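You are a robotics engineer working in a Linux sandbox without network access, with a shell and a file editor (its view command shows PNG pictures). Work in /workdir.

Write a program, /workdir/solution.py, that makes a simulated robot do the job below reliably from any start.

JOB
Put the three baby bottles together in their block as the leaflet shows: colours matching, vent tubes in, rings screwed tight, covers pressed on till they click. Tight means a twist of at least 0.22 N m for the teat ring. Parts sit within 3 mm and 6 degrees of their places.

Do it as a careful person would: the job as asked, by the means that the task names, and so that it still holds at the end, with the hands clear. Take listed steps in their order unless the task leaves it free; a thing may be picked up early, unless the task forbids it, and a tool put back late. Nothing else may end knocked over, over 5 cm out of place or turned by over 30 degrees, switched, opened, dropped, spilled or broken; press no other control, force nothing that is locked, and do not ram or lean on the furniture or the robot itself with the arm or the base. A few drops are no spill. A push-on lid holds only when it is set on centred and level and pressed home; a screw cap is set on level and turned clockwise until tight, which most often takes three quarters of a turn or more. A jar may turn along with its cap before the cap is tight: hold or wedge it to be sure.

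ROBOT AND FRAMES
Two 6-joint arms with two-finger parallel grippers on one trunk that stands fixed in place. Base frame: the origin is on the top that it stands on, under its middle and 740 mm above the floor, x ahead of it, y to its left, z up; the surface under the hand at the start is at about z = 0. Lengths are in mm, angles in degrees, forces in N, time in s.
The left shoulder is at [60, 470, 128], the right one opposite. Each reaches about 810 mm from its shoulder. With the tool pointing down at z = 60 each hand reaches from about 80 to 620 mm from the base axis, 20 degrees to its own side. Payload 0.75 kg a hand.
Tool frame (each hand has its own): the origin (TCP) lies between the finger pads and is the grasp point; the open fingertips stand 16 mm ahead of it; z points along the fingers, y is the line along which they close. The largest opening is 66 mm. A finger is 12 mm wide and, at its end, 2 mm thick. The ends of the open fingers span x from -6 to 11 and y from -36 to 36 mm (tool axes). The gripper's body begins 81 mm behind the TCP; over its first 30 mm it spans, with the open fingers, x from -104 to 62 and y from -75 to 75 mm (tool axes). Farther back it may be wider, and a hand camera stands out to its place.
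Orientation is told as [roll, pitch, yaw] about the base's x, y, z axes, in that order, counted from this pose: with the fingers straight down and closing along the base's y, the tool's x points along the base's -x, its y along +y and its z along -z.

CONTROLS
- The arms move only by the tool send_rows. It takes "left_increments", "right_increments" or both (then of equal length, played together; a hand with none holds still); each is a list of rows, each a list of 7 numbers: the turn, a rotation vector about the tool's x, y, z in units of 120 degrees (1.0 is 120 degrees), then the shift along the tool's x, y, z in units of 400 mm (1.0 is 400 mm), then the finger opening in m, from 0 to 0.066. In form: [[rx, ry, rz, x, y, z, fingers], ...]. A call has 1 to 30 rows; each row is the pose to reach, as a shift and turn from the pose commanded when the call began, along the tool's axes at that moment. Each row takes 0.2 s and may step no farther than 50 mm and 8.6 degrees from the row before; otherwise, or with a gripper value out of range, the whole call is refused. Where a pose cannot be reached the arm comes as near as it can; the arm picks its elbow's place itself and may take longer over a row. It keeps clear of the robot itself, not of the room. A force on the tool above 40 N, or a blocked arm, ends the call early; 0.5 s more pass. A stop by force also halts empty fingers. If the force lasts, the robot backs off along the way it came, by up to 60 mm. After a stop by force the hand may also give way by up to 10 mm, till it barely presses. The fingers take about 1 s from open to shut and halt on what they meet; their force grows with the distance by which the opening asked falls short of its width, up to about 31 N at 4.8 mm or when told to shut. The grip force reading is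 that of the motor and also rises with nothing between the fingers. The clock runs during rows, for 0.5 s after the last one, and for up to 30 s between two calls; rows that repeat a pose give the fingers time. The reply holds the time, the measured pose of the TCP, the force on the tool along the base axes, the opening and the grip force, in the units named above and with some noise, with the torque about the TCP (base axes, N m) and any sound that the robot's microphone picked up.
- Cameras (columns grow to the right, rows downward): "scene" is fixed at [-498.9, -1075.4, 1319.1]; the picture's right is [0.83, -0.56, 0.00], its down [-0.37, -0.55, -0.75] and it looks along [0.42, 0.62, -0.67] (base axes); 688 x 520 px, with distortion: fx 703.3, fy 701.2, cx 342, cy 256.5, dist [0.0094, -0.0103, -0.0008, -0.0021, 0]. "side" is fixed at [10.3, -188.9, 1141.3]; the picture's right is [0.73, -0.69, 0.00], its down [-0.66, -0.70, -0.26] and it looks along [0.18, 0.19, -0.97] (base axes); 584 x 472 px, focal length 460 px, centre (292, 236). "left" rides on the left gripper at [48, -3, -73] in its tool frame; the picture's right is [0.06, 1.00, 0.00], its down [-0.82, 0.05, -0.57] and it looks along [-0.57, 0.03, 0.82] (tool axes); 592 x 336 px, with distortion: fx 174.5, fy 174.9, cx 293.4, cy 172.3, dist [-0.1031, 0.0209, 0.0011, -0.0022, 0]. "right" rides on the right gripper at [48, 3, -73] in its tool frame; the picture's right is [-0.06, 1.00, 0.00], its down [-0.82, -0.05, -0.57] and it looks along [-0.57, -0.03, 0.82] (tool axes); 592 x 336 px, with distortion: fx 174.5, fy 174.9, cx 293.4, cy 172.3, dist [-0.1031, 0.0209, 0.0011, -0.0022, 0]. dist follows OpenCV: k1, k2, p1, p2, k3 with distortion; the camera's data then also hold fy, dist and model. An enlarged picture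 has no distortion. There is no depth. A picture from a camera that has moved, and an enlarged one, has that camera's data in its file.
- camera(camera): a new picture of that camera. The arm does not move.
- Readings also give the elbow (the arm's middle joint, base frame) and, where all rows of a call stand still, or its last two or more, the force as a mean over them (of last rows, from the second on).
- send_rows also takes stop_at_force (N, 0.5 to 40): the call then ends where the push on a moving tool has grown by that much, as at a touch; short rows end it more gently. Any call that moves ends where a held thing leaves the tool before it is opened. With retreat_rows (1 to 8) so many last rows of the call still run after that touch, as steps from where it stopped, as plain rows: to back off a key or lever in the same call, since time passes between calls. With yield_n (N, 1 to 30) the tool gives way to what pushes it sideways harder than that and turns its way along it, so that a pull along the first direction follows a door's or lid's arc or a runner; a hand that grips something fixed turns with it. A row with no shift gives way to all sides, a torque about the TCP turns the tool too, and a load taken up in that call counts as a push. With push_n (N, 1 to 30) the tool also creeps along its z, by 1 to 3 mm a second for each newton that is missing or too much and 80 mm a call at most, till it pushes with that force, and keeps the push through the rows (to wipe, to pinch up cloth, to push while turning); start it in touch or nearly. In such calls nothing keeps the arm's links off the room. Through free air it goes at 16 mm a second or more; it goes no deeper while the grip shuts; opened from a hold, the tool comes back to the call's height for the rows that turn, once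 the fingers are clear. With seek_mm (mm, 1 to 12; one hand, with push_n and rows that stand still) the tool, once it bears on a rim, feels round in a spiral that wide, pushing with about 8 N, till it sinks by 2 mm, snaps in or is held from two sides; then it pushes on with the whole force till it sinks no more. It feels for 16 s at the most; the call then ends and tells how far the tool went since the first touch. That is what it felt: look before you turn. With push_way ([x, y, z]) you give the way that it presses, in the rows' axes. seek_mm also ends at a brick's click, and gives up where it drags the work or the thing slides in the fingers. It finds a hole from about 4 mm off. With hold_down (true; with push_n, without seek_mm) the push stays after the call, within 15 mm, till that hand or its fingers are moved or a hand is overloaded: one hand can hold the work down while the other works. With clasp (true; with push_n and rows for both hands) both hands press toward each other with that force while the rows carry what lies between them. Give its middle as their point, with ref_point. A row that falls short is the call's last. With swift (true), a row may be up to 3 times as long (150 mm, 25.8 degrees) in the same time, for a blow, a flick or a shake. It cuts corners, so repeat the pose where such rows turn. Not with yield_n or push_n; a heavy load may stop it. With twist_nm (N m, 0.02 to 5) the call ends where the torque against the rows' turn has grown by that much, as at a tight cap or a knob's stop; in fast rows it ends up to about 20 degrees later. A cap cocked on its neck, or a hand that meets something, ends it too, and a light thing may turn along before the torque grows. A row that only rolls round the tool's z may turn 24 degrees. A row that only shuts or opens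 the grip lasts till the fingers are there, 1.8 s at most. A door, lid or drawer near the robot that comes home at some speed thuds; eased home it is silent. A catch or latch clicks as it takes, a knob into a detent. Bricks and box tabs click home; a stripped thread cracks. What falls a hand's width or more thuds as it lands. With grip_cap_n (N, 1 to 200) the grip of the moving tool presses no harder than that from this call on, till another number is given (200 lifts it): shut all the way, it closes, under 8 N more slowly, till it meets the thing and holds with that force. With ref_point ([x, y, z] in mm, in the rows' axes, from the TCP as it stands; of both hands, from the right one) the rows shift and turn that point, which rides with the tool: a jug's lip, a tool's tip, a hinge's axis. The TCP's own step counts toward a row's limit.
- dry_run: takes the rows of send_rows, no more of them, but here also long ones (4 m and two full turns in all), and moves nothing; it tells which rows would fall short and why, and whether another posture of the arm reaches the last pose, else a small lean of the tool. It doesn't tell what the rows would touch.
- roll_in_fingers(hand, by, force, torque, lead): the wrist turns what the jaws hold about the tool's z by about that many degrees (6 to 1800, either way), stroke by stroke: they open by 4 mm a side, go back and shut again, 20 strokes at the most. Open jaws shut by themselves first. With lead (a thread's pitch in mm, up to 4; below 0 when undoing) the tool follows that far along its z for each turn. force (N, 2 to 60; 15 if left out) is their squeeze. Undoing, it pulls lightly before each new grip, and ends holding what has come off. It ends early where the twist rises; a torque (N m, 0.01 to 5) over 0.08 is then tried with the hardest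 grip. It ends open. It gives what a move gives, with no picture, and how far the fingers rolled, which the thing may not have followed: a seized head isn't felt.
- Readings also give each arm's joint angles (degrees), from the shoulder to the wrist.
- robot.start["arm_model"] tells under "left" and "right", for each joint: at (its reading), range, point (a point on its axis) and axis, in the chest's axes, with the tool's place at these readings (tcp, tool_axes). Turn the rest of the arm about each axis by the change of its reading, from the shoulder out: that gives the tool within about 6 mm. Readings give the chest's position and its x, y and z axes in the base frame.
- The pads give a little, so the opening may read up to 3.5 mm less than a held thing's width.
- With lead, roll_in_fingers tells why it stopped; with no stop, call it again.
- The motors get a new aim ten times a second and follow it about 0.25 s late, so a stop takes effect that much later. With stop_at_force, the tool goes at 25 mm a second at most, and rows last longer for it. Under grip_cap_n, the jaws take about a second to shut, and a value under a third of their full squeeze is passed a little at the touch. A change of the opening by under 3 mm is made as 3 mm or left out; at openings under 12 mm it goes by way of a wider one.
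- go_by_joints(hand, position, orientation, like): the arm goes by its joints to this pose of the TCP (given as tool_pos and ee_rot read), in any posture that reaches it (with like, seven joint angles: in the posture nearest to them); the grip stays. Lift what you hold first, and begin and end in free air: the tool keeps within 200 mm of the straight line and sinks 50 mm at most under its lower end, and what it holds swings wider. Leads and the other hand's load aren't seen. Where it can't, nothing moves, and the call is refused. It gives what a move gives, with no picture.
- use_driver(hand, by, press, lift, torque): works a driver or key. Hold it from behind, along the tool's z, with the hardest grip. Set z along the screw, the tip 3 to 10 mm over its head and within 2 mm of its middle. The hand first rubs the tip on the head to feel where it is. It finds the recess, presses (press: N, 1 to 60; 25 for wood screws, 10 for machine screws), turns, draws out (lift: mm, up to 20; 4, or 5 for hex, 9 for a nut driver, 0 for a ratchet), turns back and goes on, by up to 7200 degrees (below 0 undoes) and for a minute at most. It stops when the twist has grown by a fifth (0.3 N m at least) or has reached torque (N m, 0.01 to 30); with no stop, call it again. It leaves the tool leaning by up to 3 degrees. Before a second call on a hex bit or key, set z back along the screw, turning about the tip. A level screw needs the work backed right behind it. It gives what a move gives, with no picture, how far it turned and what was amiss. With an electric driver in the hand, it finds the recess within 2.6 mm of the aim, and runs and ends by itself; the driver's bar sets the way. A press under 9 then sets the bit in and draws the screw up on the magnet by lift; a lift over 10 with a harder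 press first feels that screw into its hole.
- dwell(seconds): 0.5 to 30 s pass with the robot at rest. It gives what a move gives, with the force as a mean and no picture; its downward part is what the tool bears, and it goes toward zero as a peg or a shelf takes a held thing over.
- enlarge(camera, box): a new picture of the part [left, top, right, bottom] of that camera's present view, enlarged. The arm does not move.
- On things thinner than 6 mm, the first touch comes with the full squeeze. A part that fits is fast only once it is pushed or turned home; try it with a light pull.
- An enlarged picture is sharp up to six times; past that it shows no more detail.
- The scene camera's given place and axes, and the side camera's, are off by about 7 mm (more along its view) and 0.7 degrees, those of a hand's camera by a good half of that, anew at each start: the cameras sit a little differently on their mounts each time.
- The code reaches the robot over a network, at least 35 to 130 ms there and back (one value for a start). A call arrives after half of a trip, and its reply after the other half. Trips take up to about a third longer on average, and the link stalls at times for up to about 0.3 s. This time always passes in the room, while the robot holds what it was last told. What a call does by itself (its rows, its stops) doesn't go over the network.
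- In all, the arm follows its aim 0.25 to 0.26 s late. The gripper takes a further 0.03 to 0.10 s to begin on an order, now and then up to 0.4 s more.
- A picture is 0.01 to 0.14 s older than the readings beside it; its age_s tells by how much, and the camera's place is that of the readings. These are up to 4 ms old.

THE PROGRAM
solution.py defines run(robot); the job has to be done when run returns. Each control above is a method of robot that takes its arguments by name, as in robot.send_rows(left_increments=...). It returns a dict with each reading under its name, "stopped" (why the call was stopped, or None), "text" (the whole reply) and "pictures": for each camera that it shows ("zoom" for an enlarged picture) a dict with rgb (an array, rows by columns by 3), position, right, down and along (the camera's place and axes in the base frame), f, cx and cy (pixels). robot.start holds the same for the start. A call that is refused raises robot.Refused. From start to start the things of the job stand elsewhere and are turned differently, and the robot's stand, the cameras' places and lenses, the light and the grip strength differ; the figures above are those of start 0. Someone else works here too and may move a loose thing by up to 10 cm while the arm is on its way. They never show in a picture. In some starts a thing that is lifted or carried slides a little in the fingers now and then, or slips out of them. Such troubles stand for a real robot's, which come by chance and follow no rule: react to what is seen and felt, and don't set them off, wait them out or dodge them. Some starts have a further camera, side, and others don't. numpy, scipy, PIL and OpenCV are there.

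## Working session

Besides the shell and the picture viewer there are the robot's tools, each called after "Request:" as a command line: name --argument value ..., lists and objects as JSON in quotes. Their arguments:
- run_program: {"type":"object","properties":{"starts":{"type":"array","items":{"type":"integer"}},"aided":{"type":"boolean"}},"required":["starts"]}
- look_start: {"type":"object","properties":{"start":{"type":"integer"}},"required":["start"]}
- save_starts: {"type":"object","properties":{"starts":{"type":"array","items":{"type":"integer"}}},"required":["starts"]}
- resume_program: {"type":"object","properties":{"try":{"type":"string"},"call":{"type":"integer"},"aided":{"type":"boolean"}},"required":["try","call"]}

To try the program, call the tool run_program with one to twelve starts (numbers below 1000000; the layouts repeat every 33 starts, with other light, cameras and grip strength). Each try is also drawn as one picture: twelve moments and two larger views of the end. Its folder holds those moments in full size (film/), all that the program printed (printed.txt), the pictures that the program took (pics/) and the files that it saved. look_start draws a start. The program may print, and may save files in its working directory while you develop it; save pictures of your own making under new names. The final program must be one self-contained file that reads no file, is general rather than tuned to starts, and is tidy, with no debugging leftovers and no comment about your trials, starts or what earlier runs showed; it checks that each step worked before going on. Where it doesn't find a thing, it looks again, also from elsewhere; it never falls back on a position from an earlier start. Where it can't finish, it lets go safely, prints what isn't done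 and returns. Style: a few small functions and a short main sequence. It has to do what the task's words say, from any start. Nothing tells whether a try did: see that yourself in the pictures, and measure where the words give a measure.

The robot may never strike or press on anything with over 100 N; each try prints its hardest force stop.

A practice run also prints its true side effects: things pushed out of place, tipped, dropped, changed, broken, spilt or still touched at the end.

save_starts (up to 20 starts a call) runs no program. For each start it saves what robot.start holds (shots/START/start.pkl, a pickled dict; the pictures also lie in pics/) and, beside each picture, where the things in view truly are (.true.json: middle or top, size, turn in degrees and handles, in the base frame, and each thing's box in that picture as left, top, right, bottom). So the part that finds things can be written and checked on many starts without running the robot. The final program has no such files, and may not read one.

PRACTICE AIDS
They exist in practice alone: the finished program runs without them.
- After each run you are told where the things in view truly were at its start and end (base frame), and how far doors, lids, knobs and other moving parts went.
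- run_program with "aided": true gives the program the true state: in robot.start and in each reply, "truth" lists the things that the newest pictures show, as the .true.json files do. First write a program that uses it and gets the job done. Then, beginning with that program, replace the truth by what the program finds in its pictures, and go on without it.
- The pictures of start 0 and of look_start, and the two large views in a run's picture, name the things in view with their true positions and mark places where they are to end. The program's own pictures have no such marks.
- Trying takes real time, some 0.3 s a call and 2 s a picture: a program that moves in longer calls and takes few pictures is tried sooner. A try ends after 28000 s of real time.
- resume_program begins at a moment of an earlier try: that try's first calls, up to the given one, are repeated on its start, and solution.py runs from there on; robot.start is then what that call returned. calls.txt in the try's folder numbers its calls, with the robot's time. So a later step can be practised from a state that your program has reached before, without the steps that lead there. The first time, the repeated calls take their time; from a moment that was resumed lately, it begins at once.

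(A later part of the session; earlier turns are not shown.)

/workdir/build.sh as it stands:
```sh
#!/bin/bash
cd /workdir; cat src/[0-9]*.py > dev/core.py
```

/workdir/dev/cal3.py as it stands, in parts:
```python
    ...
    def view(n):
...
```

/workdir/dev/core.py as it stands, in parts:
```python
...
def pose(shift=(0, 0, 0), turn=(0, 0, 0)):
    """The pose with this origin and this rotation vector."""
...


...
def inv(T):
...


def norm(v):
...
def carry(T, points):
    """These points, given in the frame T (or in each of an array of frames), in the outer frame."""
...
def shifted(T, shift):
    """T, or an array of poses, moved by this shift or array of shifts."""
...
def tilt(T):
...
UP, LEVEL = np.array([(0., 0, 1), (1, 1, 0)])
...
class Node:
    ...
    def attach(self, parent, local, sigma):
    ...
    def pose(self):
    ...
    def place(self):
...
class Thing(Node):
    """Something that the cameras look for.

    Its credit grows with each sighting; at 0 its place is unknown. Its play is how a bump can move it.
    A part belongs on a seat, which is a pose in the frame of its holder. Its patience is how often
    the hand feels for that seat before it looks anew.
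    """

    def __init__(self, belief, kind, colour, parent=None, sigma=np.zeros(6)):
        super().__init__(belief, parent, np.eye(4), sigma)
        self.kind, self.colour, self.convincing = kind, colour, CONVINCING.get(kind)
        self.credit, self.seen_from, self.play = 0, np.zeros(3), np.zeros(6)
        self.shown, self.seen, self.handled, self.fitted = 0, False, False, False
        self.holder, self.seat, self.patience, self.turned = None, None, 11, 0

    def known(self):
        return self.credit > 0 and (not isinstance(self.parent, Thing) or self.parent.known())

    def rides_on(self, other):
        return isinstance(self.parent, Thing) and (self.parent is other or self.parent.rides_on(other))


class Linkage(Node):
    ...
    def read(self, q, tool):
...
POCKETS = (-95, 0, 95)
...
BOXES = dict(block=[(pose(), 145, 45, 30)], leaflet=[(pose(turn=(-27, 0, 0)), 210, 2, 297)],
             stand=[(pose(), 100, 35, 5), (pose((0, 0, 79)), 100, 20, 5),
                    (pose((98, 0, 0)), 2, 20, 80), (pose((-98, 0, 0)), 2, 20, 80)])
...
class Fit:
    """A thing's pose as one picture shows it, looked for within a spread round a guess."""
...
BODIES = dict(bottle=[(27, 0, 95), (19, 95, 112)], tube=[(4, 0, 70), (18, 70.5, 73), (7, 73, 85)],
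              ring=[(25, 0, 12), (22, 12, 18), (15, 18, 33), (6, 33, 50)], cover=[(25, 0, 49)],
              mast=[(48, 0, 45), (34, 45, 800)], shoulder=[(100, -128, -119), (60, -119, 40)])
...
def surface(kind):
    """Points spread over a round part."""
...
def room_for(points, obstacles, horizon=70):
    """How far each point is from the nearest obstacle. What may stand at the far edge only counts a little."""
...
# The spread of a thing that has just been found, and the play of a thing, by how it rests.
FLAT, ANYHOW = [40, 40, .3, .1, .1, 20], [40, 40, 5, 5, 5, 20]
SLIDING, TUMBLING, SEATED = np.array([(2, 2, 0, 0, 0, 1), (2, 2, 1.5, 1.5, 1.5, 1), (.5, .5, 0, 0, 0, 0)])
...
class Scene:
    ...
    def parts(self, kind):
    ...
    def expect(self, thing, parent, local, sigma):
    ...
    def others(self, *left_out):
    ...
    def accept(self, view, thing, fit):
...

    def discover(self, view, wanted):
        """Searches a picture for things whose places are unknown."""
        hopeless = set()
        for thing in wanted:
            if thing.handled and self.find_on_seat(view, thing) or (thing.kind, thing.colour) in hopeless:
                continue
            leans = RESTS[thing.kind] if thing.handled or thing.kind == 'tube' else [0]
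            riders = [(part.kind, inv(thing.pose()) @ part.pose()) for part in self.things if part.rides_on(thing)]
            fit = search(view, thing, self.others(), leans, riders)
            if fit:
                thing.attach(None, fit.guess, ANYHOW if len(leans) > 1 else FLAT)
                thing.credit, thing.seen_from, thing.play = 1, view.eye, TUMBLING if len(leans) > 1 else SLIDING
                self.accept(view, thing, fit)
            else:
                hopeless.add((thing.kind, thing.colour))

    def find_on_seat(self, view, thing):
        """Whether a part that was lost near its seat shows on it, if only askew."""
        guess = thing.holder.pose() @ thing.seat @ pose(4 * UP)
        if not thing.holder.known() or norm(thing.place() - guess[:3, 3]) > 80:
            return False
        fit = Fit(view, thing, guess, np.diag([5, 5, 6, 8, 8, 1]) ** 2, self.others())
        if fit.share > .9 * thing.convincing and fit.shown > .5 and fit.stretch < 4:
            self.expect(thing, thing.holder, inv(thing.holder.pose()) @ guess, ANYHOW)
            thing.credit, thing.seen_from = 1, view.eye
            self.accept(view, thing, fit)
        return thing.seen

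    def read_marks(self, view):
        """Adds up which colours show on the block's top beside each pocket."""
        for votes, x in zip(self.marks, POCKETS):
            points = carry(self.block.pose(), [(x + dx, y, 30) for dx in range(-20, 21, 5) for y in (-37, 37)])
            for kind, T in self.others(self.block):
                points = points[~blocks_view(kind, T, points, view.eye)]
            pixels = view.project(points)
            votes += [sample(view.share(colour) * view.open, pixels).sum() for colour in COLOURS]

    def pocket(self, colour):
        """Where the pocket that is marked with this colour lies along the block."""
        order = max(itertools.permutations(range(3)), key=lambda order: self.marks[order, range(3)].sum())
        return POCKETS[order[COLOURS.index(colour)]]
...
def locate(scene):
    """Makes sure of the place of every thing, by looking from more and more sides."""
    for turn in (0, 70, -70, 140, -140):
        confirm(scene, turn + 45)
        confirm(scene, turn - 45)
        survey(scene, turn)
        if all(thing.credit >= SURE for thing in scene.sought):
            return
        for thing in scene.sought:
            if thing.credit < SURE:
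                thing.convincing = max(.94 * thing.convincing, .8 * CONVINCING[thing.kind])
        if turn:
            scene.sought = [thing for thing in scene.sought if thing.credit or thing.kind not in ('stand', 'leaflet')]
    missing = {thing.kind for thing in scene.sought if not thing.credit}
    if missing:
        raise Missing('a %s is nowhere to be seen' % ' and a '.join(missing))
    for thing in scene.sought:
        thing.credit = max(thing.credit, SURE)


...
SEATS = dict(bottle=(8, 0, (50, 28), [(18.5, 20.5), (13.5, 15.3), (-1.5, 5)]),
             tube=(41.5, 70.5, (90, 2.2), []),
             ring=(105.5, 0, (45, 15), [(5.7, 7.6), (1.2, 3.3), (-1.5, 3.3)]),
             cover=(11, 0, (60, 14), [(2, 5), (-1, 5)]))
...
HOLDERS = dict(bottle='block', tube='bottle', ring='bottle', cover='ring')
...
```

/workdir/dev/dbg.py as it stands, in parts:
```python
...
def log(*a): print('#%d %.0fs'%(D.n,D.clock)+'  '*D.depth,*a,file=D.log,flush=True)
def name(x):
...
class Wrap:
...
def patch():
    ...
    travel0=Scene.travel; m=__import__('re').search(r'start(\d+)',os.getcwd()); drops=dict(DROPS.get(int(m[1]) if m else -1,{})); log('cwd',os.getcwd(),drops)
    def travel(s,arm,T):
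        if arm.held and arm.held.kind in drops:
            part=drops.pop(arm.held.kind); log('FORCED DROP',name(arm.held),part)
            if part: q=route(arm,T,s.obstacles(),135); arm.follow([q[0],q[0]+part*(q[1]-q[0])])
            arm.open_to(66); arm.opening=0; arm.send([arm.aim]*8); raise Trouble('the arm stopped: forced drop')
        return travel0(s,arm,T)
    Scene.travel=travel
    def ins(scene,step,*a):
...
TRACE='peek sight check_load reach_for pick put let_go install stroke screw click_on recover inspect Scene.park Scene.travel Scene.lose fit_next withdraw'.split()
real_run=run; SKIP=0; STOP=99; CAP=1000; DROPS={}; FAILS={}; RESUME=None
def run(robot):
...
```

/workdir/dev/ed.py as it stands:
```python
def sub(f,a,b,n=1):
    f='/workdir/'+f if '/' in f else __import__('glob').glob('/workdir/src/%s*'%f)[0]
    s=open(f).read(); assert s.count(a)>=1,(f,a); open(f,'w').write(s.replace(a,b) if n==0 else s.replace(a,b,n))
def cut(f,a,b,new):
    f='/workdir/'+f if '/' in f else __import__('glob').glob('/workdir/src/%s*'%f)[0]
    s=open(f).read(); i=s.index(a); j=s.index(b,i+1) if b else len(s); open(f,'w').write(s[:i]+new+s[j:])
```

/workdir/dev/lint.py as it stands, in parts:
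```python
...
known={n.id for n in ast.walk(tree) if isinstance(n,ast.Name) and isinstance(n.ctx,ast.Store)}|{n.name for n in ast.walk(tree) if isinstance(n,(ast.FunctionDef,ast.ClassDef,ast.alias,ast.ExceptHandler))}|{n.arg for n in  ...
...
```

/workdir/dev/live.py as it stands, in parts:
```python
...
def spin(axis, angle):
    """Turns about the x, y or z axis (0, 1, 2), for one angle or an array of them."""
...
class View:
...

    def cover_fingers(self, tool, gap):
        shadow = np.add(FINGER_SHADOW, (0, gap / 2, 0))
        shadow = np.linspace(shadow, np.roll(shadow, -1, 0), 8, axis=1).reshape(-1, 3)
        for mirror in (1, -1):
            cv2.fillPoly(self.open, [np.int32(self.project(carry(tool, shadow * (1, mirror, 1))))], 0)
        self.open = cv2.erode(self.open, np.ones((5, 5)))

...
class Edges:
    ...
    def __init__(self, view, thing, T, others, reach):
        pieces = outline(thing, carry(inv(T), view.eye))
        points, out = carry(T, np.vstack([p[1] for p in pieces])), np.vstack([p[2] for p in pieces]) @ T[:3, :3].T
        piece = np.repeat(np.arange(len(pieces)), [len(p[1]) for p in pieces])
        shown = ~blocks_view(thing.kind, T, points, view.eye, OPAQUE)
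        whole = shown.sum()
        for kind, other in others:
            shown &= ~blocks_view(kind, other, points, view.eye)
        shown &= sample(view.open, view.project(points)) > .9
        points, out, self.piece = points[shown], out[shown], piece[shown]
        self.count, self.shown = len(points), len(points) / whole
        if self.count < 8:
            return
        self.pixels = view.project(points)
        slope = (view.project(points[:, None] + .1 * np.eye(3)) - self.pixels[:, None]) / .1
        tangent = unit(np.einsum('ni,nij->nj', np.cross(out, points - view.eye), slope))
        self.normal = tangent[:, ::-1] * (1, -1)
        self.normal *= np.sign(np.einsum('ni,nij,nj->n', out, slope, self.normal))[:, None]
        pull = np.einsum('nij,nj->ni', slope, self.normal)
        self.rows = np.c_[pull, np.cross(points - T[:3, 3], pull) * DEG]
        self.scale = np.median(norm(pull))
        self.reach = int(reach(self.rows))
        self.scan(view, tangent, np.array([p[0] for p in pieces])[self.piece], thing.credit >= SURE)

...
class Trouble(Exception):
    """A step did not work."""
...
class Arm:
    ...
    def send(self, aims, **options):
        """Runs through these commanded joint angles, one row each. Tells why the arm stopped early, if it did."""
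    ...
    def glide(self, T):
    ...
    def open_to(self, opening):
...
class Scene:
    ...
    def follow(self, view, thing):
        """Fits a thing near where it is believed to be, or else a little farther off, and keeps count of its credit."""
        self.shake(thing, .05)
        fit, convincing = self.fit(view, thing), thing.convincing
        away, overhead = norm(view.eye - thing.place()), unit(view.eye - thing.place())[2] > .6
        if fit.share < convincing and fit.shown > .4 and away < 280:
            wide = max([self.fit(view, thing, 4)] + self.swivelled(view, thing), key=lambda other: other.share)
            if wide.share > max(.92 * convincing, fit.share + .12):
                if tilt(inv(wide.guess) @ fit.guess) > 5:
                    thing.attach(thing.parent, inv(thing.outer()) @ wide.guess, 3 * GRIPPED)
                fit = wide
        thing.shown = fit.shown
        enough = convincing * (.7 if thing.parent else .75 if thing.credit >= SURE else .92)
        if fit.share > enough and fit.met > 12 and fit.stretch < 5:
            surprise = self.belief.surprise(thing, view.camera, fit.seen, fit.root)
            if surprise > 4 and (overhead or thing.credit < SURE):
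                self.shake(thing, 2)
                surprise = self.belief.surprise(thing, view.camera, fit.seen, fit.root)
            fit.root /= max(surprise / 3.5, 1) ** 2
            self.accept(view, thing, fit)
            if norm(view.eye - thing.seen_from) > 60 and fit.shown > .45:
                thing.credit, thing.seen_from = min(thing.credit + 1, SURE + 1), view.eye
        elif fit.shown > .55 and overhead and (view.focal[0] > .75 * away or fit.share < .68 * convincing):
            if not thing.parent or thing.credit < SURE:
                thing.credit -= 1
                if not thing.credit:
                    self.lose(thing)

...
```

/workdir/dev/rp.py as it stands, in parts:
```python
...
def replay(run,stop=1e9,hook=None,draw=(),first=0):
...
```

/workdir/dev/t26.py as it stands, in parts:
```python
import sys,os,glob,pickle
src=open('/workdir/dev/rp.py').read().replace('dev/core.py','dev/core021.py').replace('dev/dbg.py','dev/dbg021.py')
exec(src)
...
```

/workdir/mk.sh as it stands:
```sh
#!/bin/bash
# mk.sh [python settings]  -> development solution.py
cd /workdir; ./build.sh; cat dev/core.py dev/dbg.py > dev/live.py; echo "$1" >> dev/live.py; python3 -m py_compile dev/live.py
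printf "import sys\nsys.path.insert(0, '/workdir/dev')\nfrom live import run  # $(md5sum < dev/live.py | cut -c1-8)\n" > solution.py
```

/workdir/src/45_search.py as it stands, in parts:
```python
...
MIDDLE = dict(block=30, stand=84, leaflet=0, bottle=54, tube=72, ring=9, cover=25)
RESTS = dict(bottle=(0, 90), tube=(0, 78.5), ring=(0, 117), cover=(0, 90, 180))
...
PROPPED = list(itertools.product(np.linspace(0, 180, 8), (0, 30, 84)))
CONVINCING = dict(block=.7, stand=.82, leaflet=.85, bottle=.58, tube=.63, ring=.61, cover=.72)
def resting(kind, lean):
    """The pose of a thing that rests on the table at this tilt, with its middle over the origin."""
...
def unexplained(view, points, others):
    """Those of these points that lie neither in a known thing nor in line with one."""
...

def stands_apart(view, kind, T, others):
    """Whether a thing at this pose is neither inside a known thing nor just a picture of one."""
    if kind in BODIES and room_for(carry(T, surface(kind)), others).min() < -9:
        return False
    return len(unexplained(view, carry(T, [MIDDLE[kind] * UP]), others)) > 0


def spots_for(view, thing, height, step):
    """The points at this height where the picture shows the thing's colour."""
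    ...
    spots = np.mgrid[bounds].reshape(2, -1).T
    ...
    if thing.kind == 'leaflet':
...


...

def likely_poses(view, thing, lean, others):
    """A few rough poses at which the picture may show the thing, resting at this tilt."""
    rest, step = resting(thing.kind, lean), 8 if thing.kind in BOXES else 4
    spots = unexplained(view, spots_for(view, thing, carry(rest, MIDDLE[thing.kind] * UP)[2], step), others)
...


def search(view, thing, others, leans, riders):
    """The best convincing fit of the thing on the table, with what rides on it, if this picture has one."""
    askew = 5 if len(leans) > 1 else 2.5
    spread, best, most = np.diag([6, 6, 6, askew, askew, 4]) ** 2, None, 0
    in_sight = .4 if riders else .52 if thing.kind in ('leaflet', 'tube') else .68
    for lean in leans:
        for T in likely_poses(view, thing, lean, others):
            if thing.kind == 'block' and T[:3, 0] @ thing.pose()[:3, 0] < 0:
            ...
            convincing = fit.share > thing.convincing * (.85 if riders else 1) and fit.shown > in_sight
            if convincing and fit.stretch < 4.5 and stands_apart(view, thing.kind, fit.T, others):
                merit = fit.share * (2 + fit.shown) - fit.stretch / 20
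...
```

```bash
cd /workdir/dev; python3 - <<'E'
from ed import *
cut('45','def stands_apart','def spots_for','''def stands_apart(view, kind, T, others, propped):
    """Whether a thing at this pose is neither inside a known thing nor just a picture of one, nor hangs in the air."""
    if kind in BODIES and not -9 < room_for(carry(T, surface(kind)), others).min() < (15 if propped else np.inf):
        return False
    return len(unexplained(view, carry(T, [MIDDLE[kind] * UP]), others)) > 0


''')
sub('45','''def likely_poses(view, thing, lean, others):
    """A few rough poses at which the picture may show the thing, resting at this tilt."""
    rest, step = resting(thing.kind, lean), 8 if thing.kind in BOXES else 4''','''def likely_poses(view, thing, lean, floor, others):
    """A few rough poses at which the picture may show the thing, resting at this tilt and height."""
    rest, step = shifted(resting(thing.kind, lean), floor * UP), 8 if thing.kind in BOXES else 4''')
sub('45','''def search(view, thing, others, leans, riders):
    """The best convincing fit of the thing on the table, with what rides on it, if this picture has one."""
    askew = 5 if len(leans) > 1 else 2.5''','''def search(view, thing, others, rests, riders):
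    """The best convincing fit of the thing in one of these rests, with what rides on it, if the picture has one."""
    askew = 5 if len(rests) > 1 else 2.5''')
sub('45','''    for lean in leans:
        for T in likely_poses(view, thing, lean, others):''','''    for lean, floor in rests:
        for T in likely_poses(view, thing, lean, floor, others):''')
sub('45','stands_apart(view, thing.kind, fit.T, others):','stands_apart(view, thing.kind, fit.T, others, rests is PROPPED):')
sub('50','FLAT, ANYHOW = [40, 40, .3, .1, .1, 20], [40, 40, 5, 5, 5, 20]','FLAT, ANYHOW, ALOFT = [40, 40, .3, .1, .1, 20], [40, 40, 5, 5, 5, 20], [40, 40, 15, 10, 10, 20]')
cut('50','    def discover','    def read_marks','''    def discover(self, view, wanted):
        """Searches a picture for things whose places are unknown."""
        hopeless = set()
        for thing in wanted:
            if thing.handled and self.find_on_seat(view, thing) or (thing.kind, thing.colour) in hopeless:
                continue
            if not self.find_loose(view, thing):
                hopeless.add((thing.kind, thing.colour))

    def find_loose(self, view, thing):
        """Whether a thing shows on the table or, if it is elusive, on or against something else."""
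        fallen = thing.handled or thing.elusive or thing.kind == 'tube'
        ways = [([(lean, 0) for lean in RESTS[thing.kind]], ANYHOW) if fallen else ([(0, 0)], FLAT)]
        riders = [(part.kind, inv(thing.pose()) @ part.pose()) for part in self.things if part.rides_on(thing)]
        for rests, sigma in ways + [(PROPPED, ALOFT)] * thing.elusive:
            fit = search(view, thing, self.others(), rests, riders)
            if fit:
                thing.attach(None, fit.guess, sigma)
                thing.credit, thing.seen_from, thing.play = 1, view.eye, TUMBLING if fallen else SLIDING
                self.accept(view, thing, fit)
                break
        return thing.seen

    def free_seats(self, thing):
        """The empty seats of the sort that this part belongs on, each with its holder."""
        taken = [other.place() for other in self.parts(thing.kind) if other.known()]
        for holder in filter(Thing.known, self.parts(thing.holder.kind)):
            for x in POCKETS if holder is self.block else [0]:
                seat = pose((x, 0, thing.seat[2, 3]))
                if all(norm(place - carry(holder.pose(), seat[:3, 3])) > 30 for place in taken):
                    yield holder, seat

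    def find_on_seat(self, view, thing):
        """Whether a part that has slipped shows on its own seat or on another, if only askew."""
        for holder, seat in self.free_seats(thing):
            guess = holder.pose() @ seat @ pose(4 * UP)
            fit = Fit(view, thing, guess, np.diag([5, 5, 6, 8, 8, 1]) ** 2, self.others())
            if fit.share > .9 * thing.convincing and fit.shown > .5 and fit.stretch < 4:
                self.expect(thing, holder, inv(holder.pose()) @ guess, ANYHOW)
                thing.credit, thing.seen_from = 1, view.eye
                self.accept(view, thing, fit)
                break
        return thing.seen

''')
sub('50','''                thing.convincing = max(.94 * thing.convincing, .8 * CONVINCING[thing.kind])
''','''                thing.convincing = max(.94 * thing.convincing, .8 * CONVINCING[thing.kind])
                thing.elusive = thing.kind in RESTS and bool(thing.seen_from.any())
''')
sub('10','''    Its credit grows with each sighting; at 0 its place is unknown. Its play is how a bump can move it.
''','''    Its credit grows with each sighting; at 0 its place is unknown. Its play is how a bump can move it.
    It is elusive if it was seen once and a look round the table has not found it again.
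''')
sub('10','self.shown, self.seen, self.handled, self.fitted = 0, False, False, False','self.shown, self.seen, self.elusive, self.handled, self.fitted = 0, False, False, False, False')
E
cd ..; ./build.sh; python3 dev/lint.py
cat > dev/t73.py <<'E'
# false finds: a phantom lost part is searched for in recorded pictures in which all real parts are known
exec(open('/workdir/dev/rp.py').read())
run=sys.argv[1]; stats={}
def hook(S,n,arm,v,fits,R):
    if not all(t.credit for t in S.sought): return
    for kind in ('bottle','tube','ring','cover'):
        for t in S.parts(kind):
            # seats: the real part, still loose, is looked for on the empty seats
            hk=HOLDERS[kind]
            if t.parent or t is arm.held or (hk!='block' and not all(h.fitted for h in S.parts(hk))): continue
            h0,s0=t.holder,t.seat; t.holder,t.seat=S.parts(hk)[0],pose((0,0,SEATS[kind][0]))
            c0=t.credit; t.credit=0
            for holder,seat in S.free_seats(t):
                if arm.held and arm.held.kind==kind: continue
                f=Fit(v,t,holder.pose()@seat@pose(4*UP),np.diag([5,5,6,8,8,1])**2,S.others())
                if f.shown>.5 and f.met and f.stretch<4: stats.setdefault(kind,[]).append((round(f.share/t.convincing,2),n,round(norm(v.eye-f.T[:3,3]))))
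            t.holder,t.seat,t.credit=h0,s0,c0
            if kind in('tube','cover'): break
S=replay(run,hook=hook)
for k,v in stats.items(): print(run,k,len(v),sorted(v)[::-1][:6])
E
export OMP_NUM_THREADS=1 OPENBLAS_NUM_THREADS=1
(timeout 280 python3 dev/t73.py 045_start84; timeout 280 python3 dev/t73.py 044_start47) > /tmp/a.txt 2>&1 &
(timeout 280 python3 dev/t73.py 044_start50; timeout 280 python3 dev/t73.py 044_start52) > /tmp/b.txt 2>&1; wait; cat /tmp/a.txt /tmp/b.txt
```

```text
long route 26
unused def run
long scan 26
long follow 27
unused local read_marks votes
unused local read_marks votes
unused name votes 1215
unused name votes 1220
undefined set()
long lines [] lines 1758
045_start84 bottle 21 [(np.float64(0.98), 45, 826), (np.float64(0.98), 45, 826), (np.float64(0.97), 45, 826), (np.float64(0.72), 45, 746), (np.float64(0.7), 28, 519), (np.float64(0.56), 30, 518)]
045_start84 ring 48 [(np.float64(0.61), 135, 109), (np.float64(0.6), 150, 176), (np.float64(0.57), 148, 187), (np.float64(0.56), 148, 177), (np.float64(0.56), 130, 184), (np.float64(0.41), 195, 103)]
045_start84 cover 1 [(np.float64(0.29), 572, 214)]
044_start47 bottle 8 [(np.float64(0.52), 77, 352), (np.float64(0.44), 79, 324), (np.float64(0.41), 77, 305), (np.float64(0.4), 79, 277), (np.float64(0.4), 77, 359), (np.float64(0.36), 79, 275)]
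044_start47 ring 34 [(np.float64(0.73), 153, 99), (np.float64(0.72), 129, 192), (np.float64(0.62), 137, 142), (np.float64(0.6), 134, 99), (np.float64(0.56), 129, 178), (np.float64(0.52), 148, 170)]
044_start47 cover 7 [(np.float64(0.54), 462, 231), (np.float64(0.48), 451, 233), (np.float64(0.38), 486, 180), (np.float64(0.3), 488, 204), (np.float64(0.29), 449, 205), (np.float64(0.23), 498, 213)]
044_start50 bottle 20 [(np.float64(1.1), 81, 380), (np.float64(0.88), 40, 663), (np.float64(0.79), 81, 365), (np.float64(0.78), 40, 664), (np.float64(0.77), 40, 664), (np.float64(0.77), 40, 589)]
044_start50 ring 37 [(np.float64(0.57), 142, 97), (np.float64(0.54), 158, 222), (np.float64(0.53), 164, 138), (np.float64(0.48), 161, 93), (np.float64(0.44), 146, 140), (np.float64(0.43), 137, 183)]
044_start50 cover 2 [(np.float64(0.74), 452, 215), (np.float64(0.61), 485, 290)]
044_start52 bottle 25 [(np.float64(1.25), 106, 476), (np.float64(1.2), 40, 469), (np.float64(1.06), 59, 504), (np.float64(1.0), 57, 589), (np.float64(0.99), 40, 542), (np.float64(0.99), 40, 542)]
044_start52 ring 37 [(np.float64(0.44), 217, 324), (np.float64(0.39), 194, 170), (np.float64(0.29), 161, 113), (np.float64(0.27), 194, 169), (np.float64(0.27), 194, 169), (np.float64(0.26), 156, 179)]
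044_start52 cover 3 [(np.float64(0.3), 499, 222), (np.float64(0.3), 464, 302), (np.float64(0.25), 464, 222)]
```

```bash
cd /workdir; sed -i 's/append((round(f.share\/t.convincing,2),n,round(norm(v.eye-f.T\[:3,3\]))))/append((float(round(f.share\/t.convincing,2)),n,round(norm(v.eye-f.T[:3,3])),round(v.focal[0]),t.colour[0],float(round(unit(v.eye-f.T[:3,3])[2],2))))/; s/^S=replay(run,hook=hook)/S=replay(run,stop=125,hook=hook)/; s/\[::-1\]\[:6\]/[::-1][:9]/' dev/t73.py
export OMP_NUM_THREADS=1 OPENBLAS_NUM_THREADS=1
(for r in 045_start84 044_start47 044_start48 045_start55; do timeout 280 python3 dev/t73.py $r; done) > /tmp/a.txt 2>&1 &
(for r in 044_start50 044_start52 044_start51 044_start53; do timeout 280 python3 dev/t73.py $r; done) > /tmp/b.txt 2>&1; wait; cat /tmp/a.txt /tmp/b.txt
```

```text
045_start84 bottle 21 [(0.98, 45, 826, 174, 'p', 0.36), (0.98, 45, 826, 174, 'g', 0.36), (0.97, 45, 826, 174, 'o', 0.36), (0.72, 45, 746, 174, 'o', 0.4), (0.7, 28, 519, 174, 'o', 0.66), (0.56, 30, 518, 304, 'o', 0.66), (0.44, 51, 294, 174, 'o', 0.81), (0.42, 30, 528, 304, 'p', 0.65), (0.42, 30, 528, 304, 'g', 0.65)]
044_start47 bottle 8 [(0.52, 77, 352, 174, 'o', 0.62), (0.44, 79, 324, 174, 'o', 0.55), (0.41, 77, 305, 174, 'o', 0.73), (0.4, 79, 277, 174, 'o', 0.66), (0.4, 77, 359, 174, 'g', 0.65), (0.36, 79, 275, 174, 'g', 0.66), (0.33, 79, 324, 174, 'g', 0.56), (0.15, 77, 293, 174, 'g', 0.75)]
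044_start48 bottle 12 [(0.72, 40, 708, 174, 'p', 0.51), (0.72, 40, 708, 174, 'g', 0.51), (0.69, 40, 566, 174, 'p', 0.66), (0.66, 40, 631, 174, 'p', 0.57), (0.6, 40, 632, 174, 'g', 0.58), (0.4, 59, 285, 174, 'o', 0.81), (0.34, 54, 334, 307, 'o', 0.94), (0.31, 53, 339, 174, 'o', 0.94), (0.23, 53, 342, 174, 'p', 0.94)]
045_start55 bottle 28 [(1.09, 83, 601, 174, 'o', 0.38), (0.98, 85, 579, 174, 'o', 0.36), (0.98, 83, 597, 174, 'p', 0.38), (0.96, 83, 507, 174, 'o', 0.41), (0.91, 51, 688, 174, 'p', 0.45), (0.91, 51, 688, 174, 'g', 0.45), (0.87, 85, 497, 174, 'o', 0.38), (0.83, 51, 767, 174, 'o', 0.43), (0.81, 85, 572, 174, 'p', 0.3)]
044_start50 bottle 20 [(1.1, 81, 380, 174, 'p', 0.48), (0.88, 40, 663, 174, 'o', 0.54), (0.79, 81, 365, 174, 'g', 0.49), (0.78, 40, 664, 174, 'g', 0.54), (0.77, 40, 664, 174, 'p', 0.54), (0.77, 40, 589, 174, 'o', 0.61), (0.66, 40, 599, 174, 'p', 0.62), (0.64, 40, 535, 174, 'o', 0.68), (0.62, 40, 592, 174, 'g', 0.6)]
044_start52 bottle 25 [(1.25, 106, 476, 174, 'g', 0.44), (1.2, 40, 469, 174, 'o', 0.78), (1.06, 59, 504, 174, 'p', 0.4), (1.0, 57, 589, 174, 'o', 0.41), (0.99, 40, 542, 174, 'p', 0.7), (0.99, 40, 542, 174, 'g', 0.7), (0.98, 84, 387, 174, 'g', 0.49), (0.97, 82, 405, 174, 'g', 0.52), (0.97, 59, 502, 174, 'g', 0.4)]
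044_start51 bottle 18 [(1.14, 45, 827, 174, 'o', 0.36), (1.13, 45, 827, 174, 'p', 0.36), (1.13, 45, 827, 174, 'g', 0.36), (0.7, 28, 518, 174, 'o', 0.66), (0.62, 41, 639, 174, 'o', 0.5), (0.58, 41, 490, 174, 'o', 0.65), (0.53, 28, 526, 174, 'p', 0.65), (0.48, 30, 520, 304, 'o', 0.65), (0.43, 42, 490, 307, 'o', 0.64)]
044_start53 bottle 39 [(0.95, 51, 340, 174, 'p', 0.89), (0.95, 51, 340, 174, 'g', 0.89), (0.89, 40, 581, 174, 'o', 0.62), (0.82, 81, 598, 174, 'p', 0.38), (0.82, 81, 598, 174, 'g', 0.38), (0.71, 40, 590, 174, 'p', 0.61), (0.71, 40, 590, 174, 'g', 0.61), (0.61, 40, 477, 174, 'o', 0.78), (0.57, 40, 467, 174, 'g', 0.78)]
```

```bash
cd /workdir/dev; python3 - <<'E'
from ed import *
sub('50','''            fit = Fit(view, thing, guess, np.diag([5, 5, 6, 8, 8, 1]) ** 2, self.others())
            if fit.share > .9 * thing.convincing and fit.shown > .5 and fit.stretch < 4:''','''            fit = Fit(view, thing, guess, np.diag([5, 5, 6, 8, 8, 1]) ** 2, self.others())
            close = view.focal[0] > .75 * norm(view.eye - guess[:3, 3])
            if close and fit.share > .9 * thing.convincing and fit.shown > .5 and fit.stretch < 4:''')
E
cd ..; ./build.sh
cat > dev/t74.py <<'E'
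# false finds of the propped search: a phantom elusive part in the survey pictures, all real parts being known
exec(open('/workdir/dev/rp.py').read())
import time
run=sys.argv[1]; views=[]
def hook(S,n,arm,v,fits,R):
    if n<60 and not any(t.handled for t in S.things): views.append((n,v))
S=replay(run,stop=60,hook=hook)
for n,v in views[::2]:
    out=[]
    for t in [S.parts('tube')[0],S.parts('cover')[0],*S.parts('ring')[:2],S.parts('bottle')[1]]:
        c0,k0=t.credit,t.convincing; others=S.others(); t.credit=0; t.convincing*=.88; t0=time.time()
        f=search(v,t,others,PROPPED,[]); t.credit,t.convincing=c0,k0
        if f or time.time()-t0>4: out.append('%s %.1fs %s'%(name(t),time.time()-t0,'%.2f v%.2f m%d %s'%(f.share/k0,f.shown,f.met,name(f.T)) if f else ''))
    print(run,n,round(v.focal[0]),'; '.join(out),flush=True)
E
export OMP_NUM_THREADS=1 OPENBLAS_NUM_THREADS=1
timeout 240 python3 dev/t74.py 045_start84 > /tmp/a.txt 2>&1 &
timeout 240 python3 dev/t74.py 044_start52 > /tmp/b.txt 2>&1; wait; cat /tmp/a.txt /tmp/b.txt
```

```text
core+dbg:504: RuntimeWarning: invalid value encountered in scalar divide
045_start84 3 174 tube0 1.7s 1.36 v1.00 m50 [313.6 173.8 132.7]t58; cover0 8.6s ; ringG 3.8s 0.97 v1.00 m32 [ 200.1 -252.9   33.1]t42; ringO 6.2s 1.24 v1.00 m30 [ 281.9 -204.4   16.9]t53; bottleO 9.7s 1.35 v1.00 m10 [437.6 198.2  86. ]t47
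045_start84 5 304 cover0 4.6s ; ringO 5.7s ; bottleO 8.3s 0.95 v1.00 m14 [438.1 168.6 115.6]t47
045_start84 8 307 ringO 5.9s ; bottleO 8.3s 1.72 v1.00 m13 [244.4 123.8 113.2]t51
045_start84 11 174 cover0 4.9s ; ringO 1.9s 0.92 v0.77 m20 [489.  232.   54.1]t63; bottleO 3.6s 0.89 v1.00 m7 [469.4 304.8 164.8]t49
045_start84 13 304 
045_start84 16 307 cover0 5.6s ; bottleO 4.1s 
045_start84 19 174 cover0 5.5s ; ringO 5.0s ; bottleO 7.4s 1.25 v1.00 m10 [213.9 293.3 144.5]t30
045_start84 21 304 cover0 5.1s ; ringO 4.0s ; bottleO 5.6s 1.07 v1.00 m12 [200.9 234.  139.2]t38
045_start84 25 307 bottleO 6.0s 1.62 v1.00 m13 [239.2 -49.5 141.1]t30
045_start84 28 174 cover0 2.3s 0.89 v0.78 m19 [485.2 -31.3  53.8]t59; ringO 4.6s ; bottleO 6.1s 1.28 v1.00 m10 [261.2 -96.9  94. ]t51
045_start84 30 304 bottleO 4.3s 1.09 v1.00 m53 [191.3 -38.3  42.5]t71
045_start84 35 307 cover0 4.1s 
045_start84 41 174 cover0 5.1s ; ringO 3.2s 1.07 v1.00 m26 [257.6 -42.6  27.5]t52; bottleO 4.8s 1.26 v1.00 m61 [288.2 -54.3  31.4]t2
045_start84 43 304 cover0 4.1s 
045_start84 46 307 
core+dbg:504: RuntimeWarning: invalid value encountered in scalar divide
044_start52 3 174 tube0 2.5s 1.34 v0.71 m43 [360.9 246.9  -0.2]t82; cover0 8.7s ; ringG 2.2s 0.92 v0.73 m21 [505.1  56.5  70. ]t53; ringO 5.6s ; bottleO 9.4s 1.70 v1.00 m13 [428.  129.2 112.8]t51
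044_start52 5 304 tube0 2.4s 0.99 v0.90 m37 [347.1 240.   20.9]t24; cover0 5.1s ; ringO 5.5s ; bottleO 7.7s 1.11 v1.00 m52 [513.6 109.6  59.6]t76
044_start52 8 307 cover0 4.9s 0.91 v0.72 m18 [346.  328.4 117.6]t89; ringO 4.4s ; bottleO 6.7s 1.07 v1.00 m8 [243.2  33.1 121.3]t54
044_start52 11 174 tube0 2.4s 1.06 v0.58 m24 [380.  310.2  89.7]t57; cover0 4.7s ; bottleO 4.8s 1.11 v1.00 m11 [498.9 175.5 108.4]t50
044_start52 13 304 bottleO 4.1s 
044_start52 16 307 cover0 5.1s 0.92 v0.75 m19 [463.5 261.8  21.5]t47
044_start52 19 174 tube0 2.0s 0.92 v0.73 m31 [386.3 282.5  34.8]t78; cover0 6.2s ; ringO 2.7s 0.93 v1.00 m22 [292.6  99.8  65. ]t60; bottleO 4.5s 1.63 v1.00 m13 [242.7 145.5 113.4]t52
044_start52 21 304 cover0 5.6s 
044_start52 25 307 cover0 4.7s ; ringO 5.3s 0.89 v1.00 m26 [ 238.7 -180.9   66.5]t79; bottleO 7.7s 1.72 v1.00 m13 [ 455.7 -110.4  113.9]t51
044_start52 28 174 cover0 5.1s 0.93 v1.00 m26 [ 546.2 -145.8  110.8]t77; ringO 5.7s 1.17 v0.83 m26 [ 221.3 -160.1   72.3]t15; bottleO 9.1s 1.29 v1.00 m46 [ 231.8 -189.4   42.8]t9
044_start52 30 304 cover0 4.1s 1.00 v0.72 m20 [ 488.3 -120.1   18.6]t57; ringO 4.5s 1.00 v0.85 m22 [ 222.2 -160.5   73. ]t13; bottleO 6.5s 0.93 v1.00 m26 [ 219.8 -176.7   46.3]t18
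044_start52 33 307 ringO 5.4s ; bottleO 5.7s 
044_start52 36 174 cover0 4.9s ; ringO 7.2s ; bottleO 9.2s 
```

```bash
cd /workdir/dev; python3 - <<'E'
from ed import *
sub('20','''    def cover_fingers(''','''    def resolves(self, points):
        """Whether the picture is close enough to show these places in detail."""
        return self.focal[0] > .75 * norm(self.eye - points)

    def cover_fingers(''')
sub('20','len(points) / whole','len(points) / max(whole, 1)')
sub('50','(view.focal[0] > .75 * away or fit.share','(view.resolves(thing.place()) or fit.share')
sub('50','''            close = view.focal[0] > .75 * norm(view.eye - guess[:3, 3])
            if close and fit.share > .9 * thing.convincing and fit.shown > .5 and fit.stretch < 4:''','''            if fit.share > .9 * thing.convincing and fit.shown > .5 and fit.stretch < 4 and view.resolves(guess[:3, 3]):''')
cut('45','def search',None,'''def search(view, thing, others, rests, riders):
    """The best convincing fit of the thing in one of these rests, with what rides on it, if the picture has one."""
    askew, propped = 5 if len(rests) > 1 else 2.5, rests is PROPPED
    spread, best, most = np.diag([6, 6, 6, askew, askew, 4]) ** 2, None, 0
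    least = 1.1 * CONVINCING[thing.kind] if propped else thing.convincing * (.85 if riders else 1)
    in_sight = .4 if riders else .52 if thing.kind in ('leaflet', 'tube') else .68
    for lean, floor in rests:
        for T in likely_poses(view, thing, lean, floor, others):
            if thing.kind == 'block' and T[:3, 0] @ thing.pose()[:3, 0] < 0:
                T = T @ spin(2, 180)
            fit = Fit(view, thing, T, spread, others + [(kind, T @ local) for kind, local in riders])
            clear = fit.shown > in_sight and (not propped or fit.met > 25 and view.resolves(T[:3, 3]))
            if clear and fit.share > least and fit.stretch < 4.5 and stands_apart(view, thing, fit.T, others, propped):
                merit = fit.share * (2 + fit.shown) - fit.stretch / 20
                best, most = (fit, merit) if merit > most else (best, most)
    return best
''')
cut('45','def stands_apart','def spots_for','''def stands_apart(view, thing, T, others, propped):
    """Whether a thing at this pose is neither inside a known thing nor just a picture of one, nor hangs in the air."""
    reach = 15 if propped else np.inf
    if thing.kind in BODIES and not -9 < room_for(carry(T, surface(thing.kind)), others).min() < reach:
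        return False
    return len(unexplained(view, carry(T, [MIDDLE[thing.kind] * UP]), others)) > 0


''')
sub('dev/dbg.py','''        return travel0(s,arm,T)
''','''        r=travel0(s,arm,T)
        if arm.held and spills and spills[0][0]==arm.held.kind and norm(((T-s.block.pose())[:2,3]))<140:
            off=s.block.pose()[:3,:3]@np.array(spills.pop(0)[1],float); log('FORCED SPILL',name(arm.held),off)
            arm.glide(shifted(T,off)); arm.open_to(66); arm.opening=0; arm.send([arm.aim]*8); raise Trouble('the arm stopped: forced drop')
        return r
''')
sub('dev/dbg.py',"    def travel(s,arm,T):\n","    spills=list(SPILLS.get(int(m[1]) if m else -1,[]))\n    def travel(s,arm,T):\n")
sub('dev/dbg.py',"DROPS={}; FAILS={};","DROPS={}; FAILS={}; SPILLS={};")
E
cd ..; ./build.sh; python3 dev/lint.py
./mk.sh "CAP=900; STOP=6 if 'start226' in os.getcwd() or 'start201' in os.getcwd() else 9; SPILLS={201:[('tube',(45,0,0)),('tube',(-30,12,0))], 203:[('ring',(40,0,0)),('ring',(8,8,0))]}"; tail -1 dev/live.py
```

```text
long route 26
unused def run
long scan 26
long follow 27
unused local read_marks votes
unused local read_marks votes
unused name votes 1221
unused name votes 1226
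undefined set()
long lines [] lines 1764
CAP=900; STOP=6 if 'start226' in os.getcwd() or 'start201' in os.getcwd() else 9; SPILLS={201:[('tube',(45,0,0)),('tube',(-30,12,0))], 203:[('ring',(40,0,0)),('ring',(8,8,0))]}
```

Request:
run_program --starts '[226,201,203]' --aided true

```text
start 226: the program ran to its end; ended at 379 s after 180 calls; force stops 0; side effects: none; picture: runs/047_start226/film.png
truly, at the start (base frame, mm): bottle block middle [291.0, 62.0, 15.0], turned -131.0 degrees; vented bottle middle [285.0, 420.0, 56.0], turned -25.0 degrees; vent tube middle [342.0, 365.0, 12.0], turned -176.0 degrees; vented bottle middle [152.0, 268.0, 56.0], turned 118.0 degrees; vent tube middle [493.0, 304.0, 43.0], turned 100.0 degrees; vented bottle middle [380.0, 520.0, 56.0], turned 159.0 degrees; vent tube middle [200.0, 404.0, 43.0], turned 17.0 degrees; teat ring middle [468.0, -389.0, 27.0], turned -120.0 degrees; teat cover middle [353.0, -512.0, 25.0], turned -101.0 degrees; teat ring middle [70.0, -193.0, 27.0], turned 29.0 degrees; teat cover middle [241.0, -225.0, 25.0], turned 171.0 degrees; teat ring middle [107.0, -295.0, 27.0], turned 0.0 degrees; teat cover middle [333.0, -321.0, 25.0], turned -71.0 degrees; tube stand middle [439.0, 331.0, 42.0], turned -93.0 degrees; bottle leaflet middle [581.0, -18.0, 133.0], turned -102.0 degrees
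truly, at the end (base frame, mm): bottle block middle [291.0, 62.0, 15.0], turned -131.0 degrees; vented bottle middle [355.0, 133.0, 64.0], turned -62.0 degrees; vent tube middle [230.0, -12.0, 93.0], turned 107.0 degrees; vented bottle middle [291.0, 63.0, 64.0], turned 124.0 degrees; vent tube middle [293.0, 63.0, 93.0], turned 49.0 degrees; vented bottle middle [229.0, -10.0, 64.0], turned 78.0 degrees; vent tube middle [356.0, 132.0, 93.0], turned -8.0 degrees; teat ring middle [468.0, -389.0, 27.0], turned -120.0 degrees; teat cover middle [353.0, -512.0, 25.0], turned -101.0 degrees; teat ring middle [70.0, -193.0, 27.0], turned 29.0 degrees; teat cover middle [241.0, -225.0, 25.0], turned 171.0 degrees; teat ring middle [107.0, -295.0, 27.0], turned 0.0 degrees; teat cover middle [333.0, -321.0, 25.0], turned -71.0 degrees; tube stand middle [439.0, 331.0, 42.0], turned -93.0 degrees
Stopped, because stop.
Not fitted: green ring, orange ring, purple ring, white cover, white cover, white cover
calls 180 clock 379 real 539 steps 7 troubles 0

start 201: the program ran to its end; ended at 599 s after 279 calls; force stops 0; side effects: none; picture: runs/047_start201/film.png
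truly, at the start (base frame, mm): bottle block middle [202.0, -163.0, 15.0], turned -97.0 degrees; vented bottle middle [321.0, 510.0, 56.0], turned -74.0 degrees; vent tube middle [352.0, 201.0, 43.0], turned -22.0 degrees; vented bottle middle [70.0, 290.0, 56.0], turned -122.0 degrees; vent tube middle [300.0, 33.0, 43.0], turned 14.0 degrees; vented bottle middle [209.0, 267.0, 56.0], turned 76.0 degrees; vent tube middle [221.0, 100.0, 12.0], turned 179.0 degrees; teat ring middle [274.0, -363.0, 27.0], turned -15.0 degrees; teat cover middle [359.0, -362.0, 25.0], turned 88.0 degrees; teat ring middle [395.0, -264.0, 27.0], turned -13.0 degrees; teat cover middle [400.0, -64.0, 25.0], turned 92.0 degrees; teat ring middle [419.0, 25.0, 27.0], turned -26.0 degrees; teat cover middle [381.0, -166.0, 25.0], turned 77.0 degrees; bottle leaflet middle [606.0, 80.0, 133.0], turned -93.0 degrees; tube stand middle [405.0, 330.0, 42.0], turned -90.0 degrees
truly, at the end (base frame, mm): bottle block middle [203.0, -163.0, 15.0], turned -97.0 degrees; vented bottle middle [213.0, -69.0, 64.0], turned -160.0 degrees; vent tube middle [214.0, -70.0, 93.0], turned -49.0 degrees; vented bottle middle [202.0, -163.0, 64.0], turned -96.0 degrees; vent tube middle [203.0, -163.0, 93.0], turned 61.0 degrees; vented bottle middle [192.0, -257.0, 64.0], turned 38.0 degrees; vent tube middle [191.0, -256.0, 93.0], turned -160.0 degrees; teat ring middle [274.0, -363.0, 27.0], turned -15.0 degrees; teat cover middle [359.0, -362.0, 25.0], turned 88.0 degrees; teat ring middle [395.0, -264.0, 27.0], turned -13.0 degrees; teat cover middle [400.0, -64.0, 25.0], turned 92.0 degrees; teat ring middle [419.0, 25.0, 27.0], turned -26.0 degrees; teat cover middle [381.0, -166.0, 25.0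], turned 77.0 degrees; tube stand middle [405.0, 330.0, 42.0], turned -90.0 degrees
Stopped, because stop.
Not fitted: green ring, orange ring, purple ring, white cover, white cover, white cover
calls 279 clock 599 real 839 steps 7 troubles 6 #156 the arm stopped: forced drop; #175 there is no free way; #177 there is no free way; #179 there is no free way; #181 there is no free way; #206 the arm stopped: forced drop

start 203: the program ran to its end; ended at 1361 s after 612 calls; force stops 0; side effects: none; picture: runs/047_start203/film.png
truly, at the start (base frame, mm): bottle block middle [274.0, 90.0, 15.0], turned -89.0 degrees; vented bottle middle [208.0, 534.0, 56.0], turned 67.0 degrees; vent tube middle [503.0, 416.0, 43.0], turned -47.0 degrees; vented bottle middle [213.0, 317.0, 56.0], turned -76.0 degrees; vent tube middle [396.0, 192.0, 43.0], turned 27.0 degrees; vented bottle middle [299.0, 438.0, 56.0], turned -120.0 degrees; vent tube middle [155.0, 136.0, 12.0], turned -2.0 degrees; teat ring middle [79.0, -150.0, 27.0], turned -146.0 degrees; teat cover middle [398.0, 17.0, 25.0], turned 170.0 degrees; teat ring middle [240.0, -197.0, 27.0], turned -80.0 degrees; teat cover middle [383.0, -261.0, 25.0], turned -74.0 degrees; teat ring middle [124.0, 168.0, 27.0], turned 135.0 degrees; teat cover middle [390.0, -77.0, 25.0], turned -133.0 degrees; tube stand middle [405.0, 430.0, 42.0], turned -90.0 degrees; bottle leaflet middle [600.0, 68.0, 133.0], turned -82.0 degrees
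truly, at the end (base frame, mm): bottle block middle [273.0, 91.0, 15.0], turned -89.0 degrees; vented bottle middle [271.0, 185.0, 64.0], turned 146.0 degrees; vent tube middle [274.0, -3.0, 92.0], turned -51.0 degrees; vented bottle middle [272.0, 90.0, 64.0], turned 86.0 degrees; vent tube middle [272.0, 90.0, 92.0], turned -173.0 degrees; vented bottle middle [274.0, -4.0, 64.0], turned -126.0 degrees; vent tube middle [271.0, 185.0, 92.0], turned 168.0 degrees; teat ring middle [271.0, 185.0, 135.0], turned -136.0 degrees; teat cover middle [398.0, 17.0, 25.0], turned 170.0 degrees; teat ring middle [272.0, 90.0, 135.0], turned -116.0 degrees; teat cover middle [383.0, -261.0, 25.0], turned -74.0 degrees; teat ring middle [274.0, -4.0, 135.0], turned 23.0 degrees; teat cover middle [390.0, -77.0, 25.0], turned -133.0 degrees; tube stand middle [405.0, 430.0, 42.0], turned -90.0 degrees
Stopped, because stop.
Not fitted: white cover, white cover, white cover
calls 612 clock 1361 real 2772 steps 10 troubles 2 #196 the arm stopped: forced drop; #269 the arm stopped: forced drop
```

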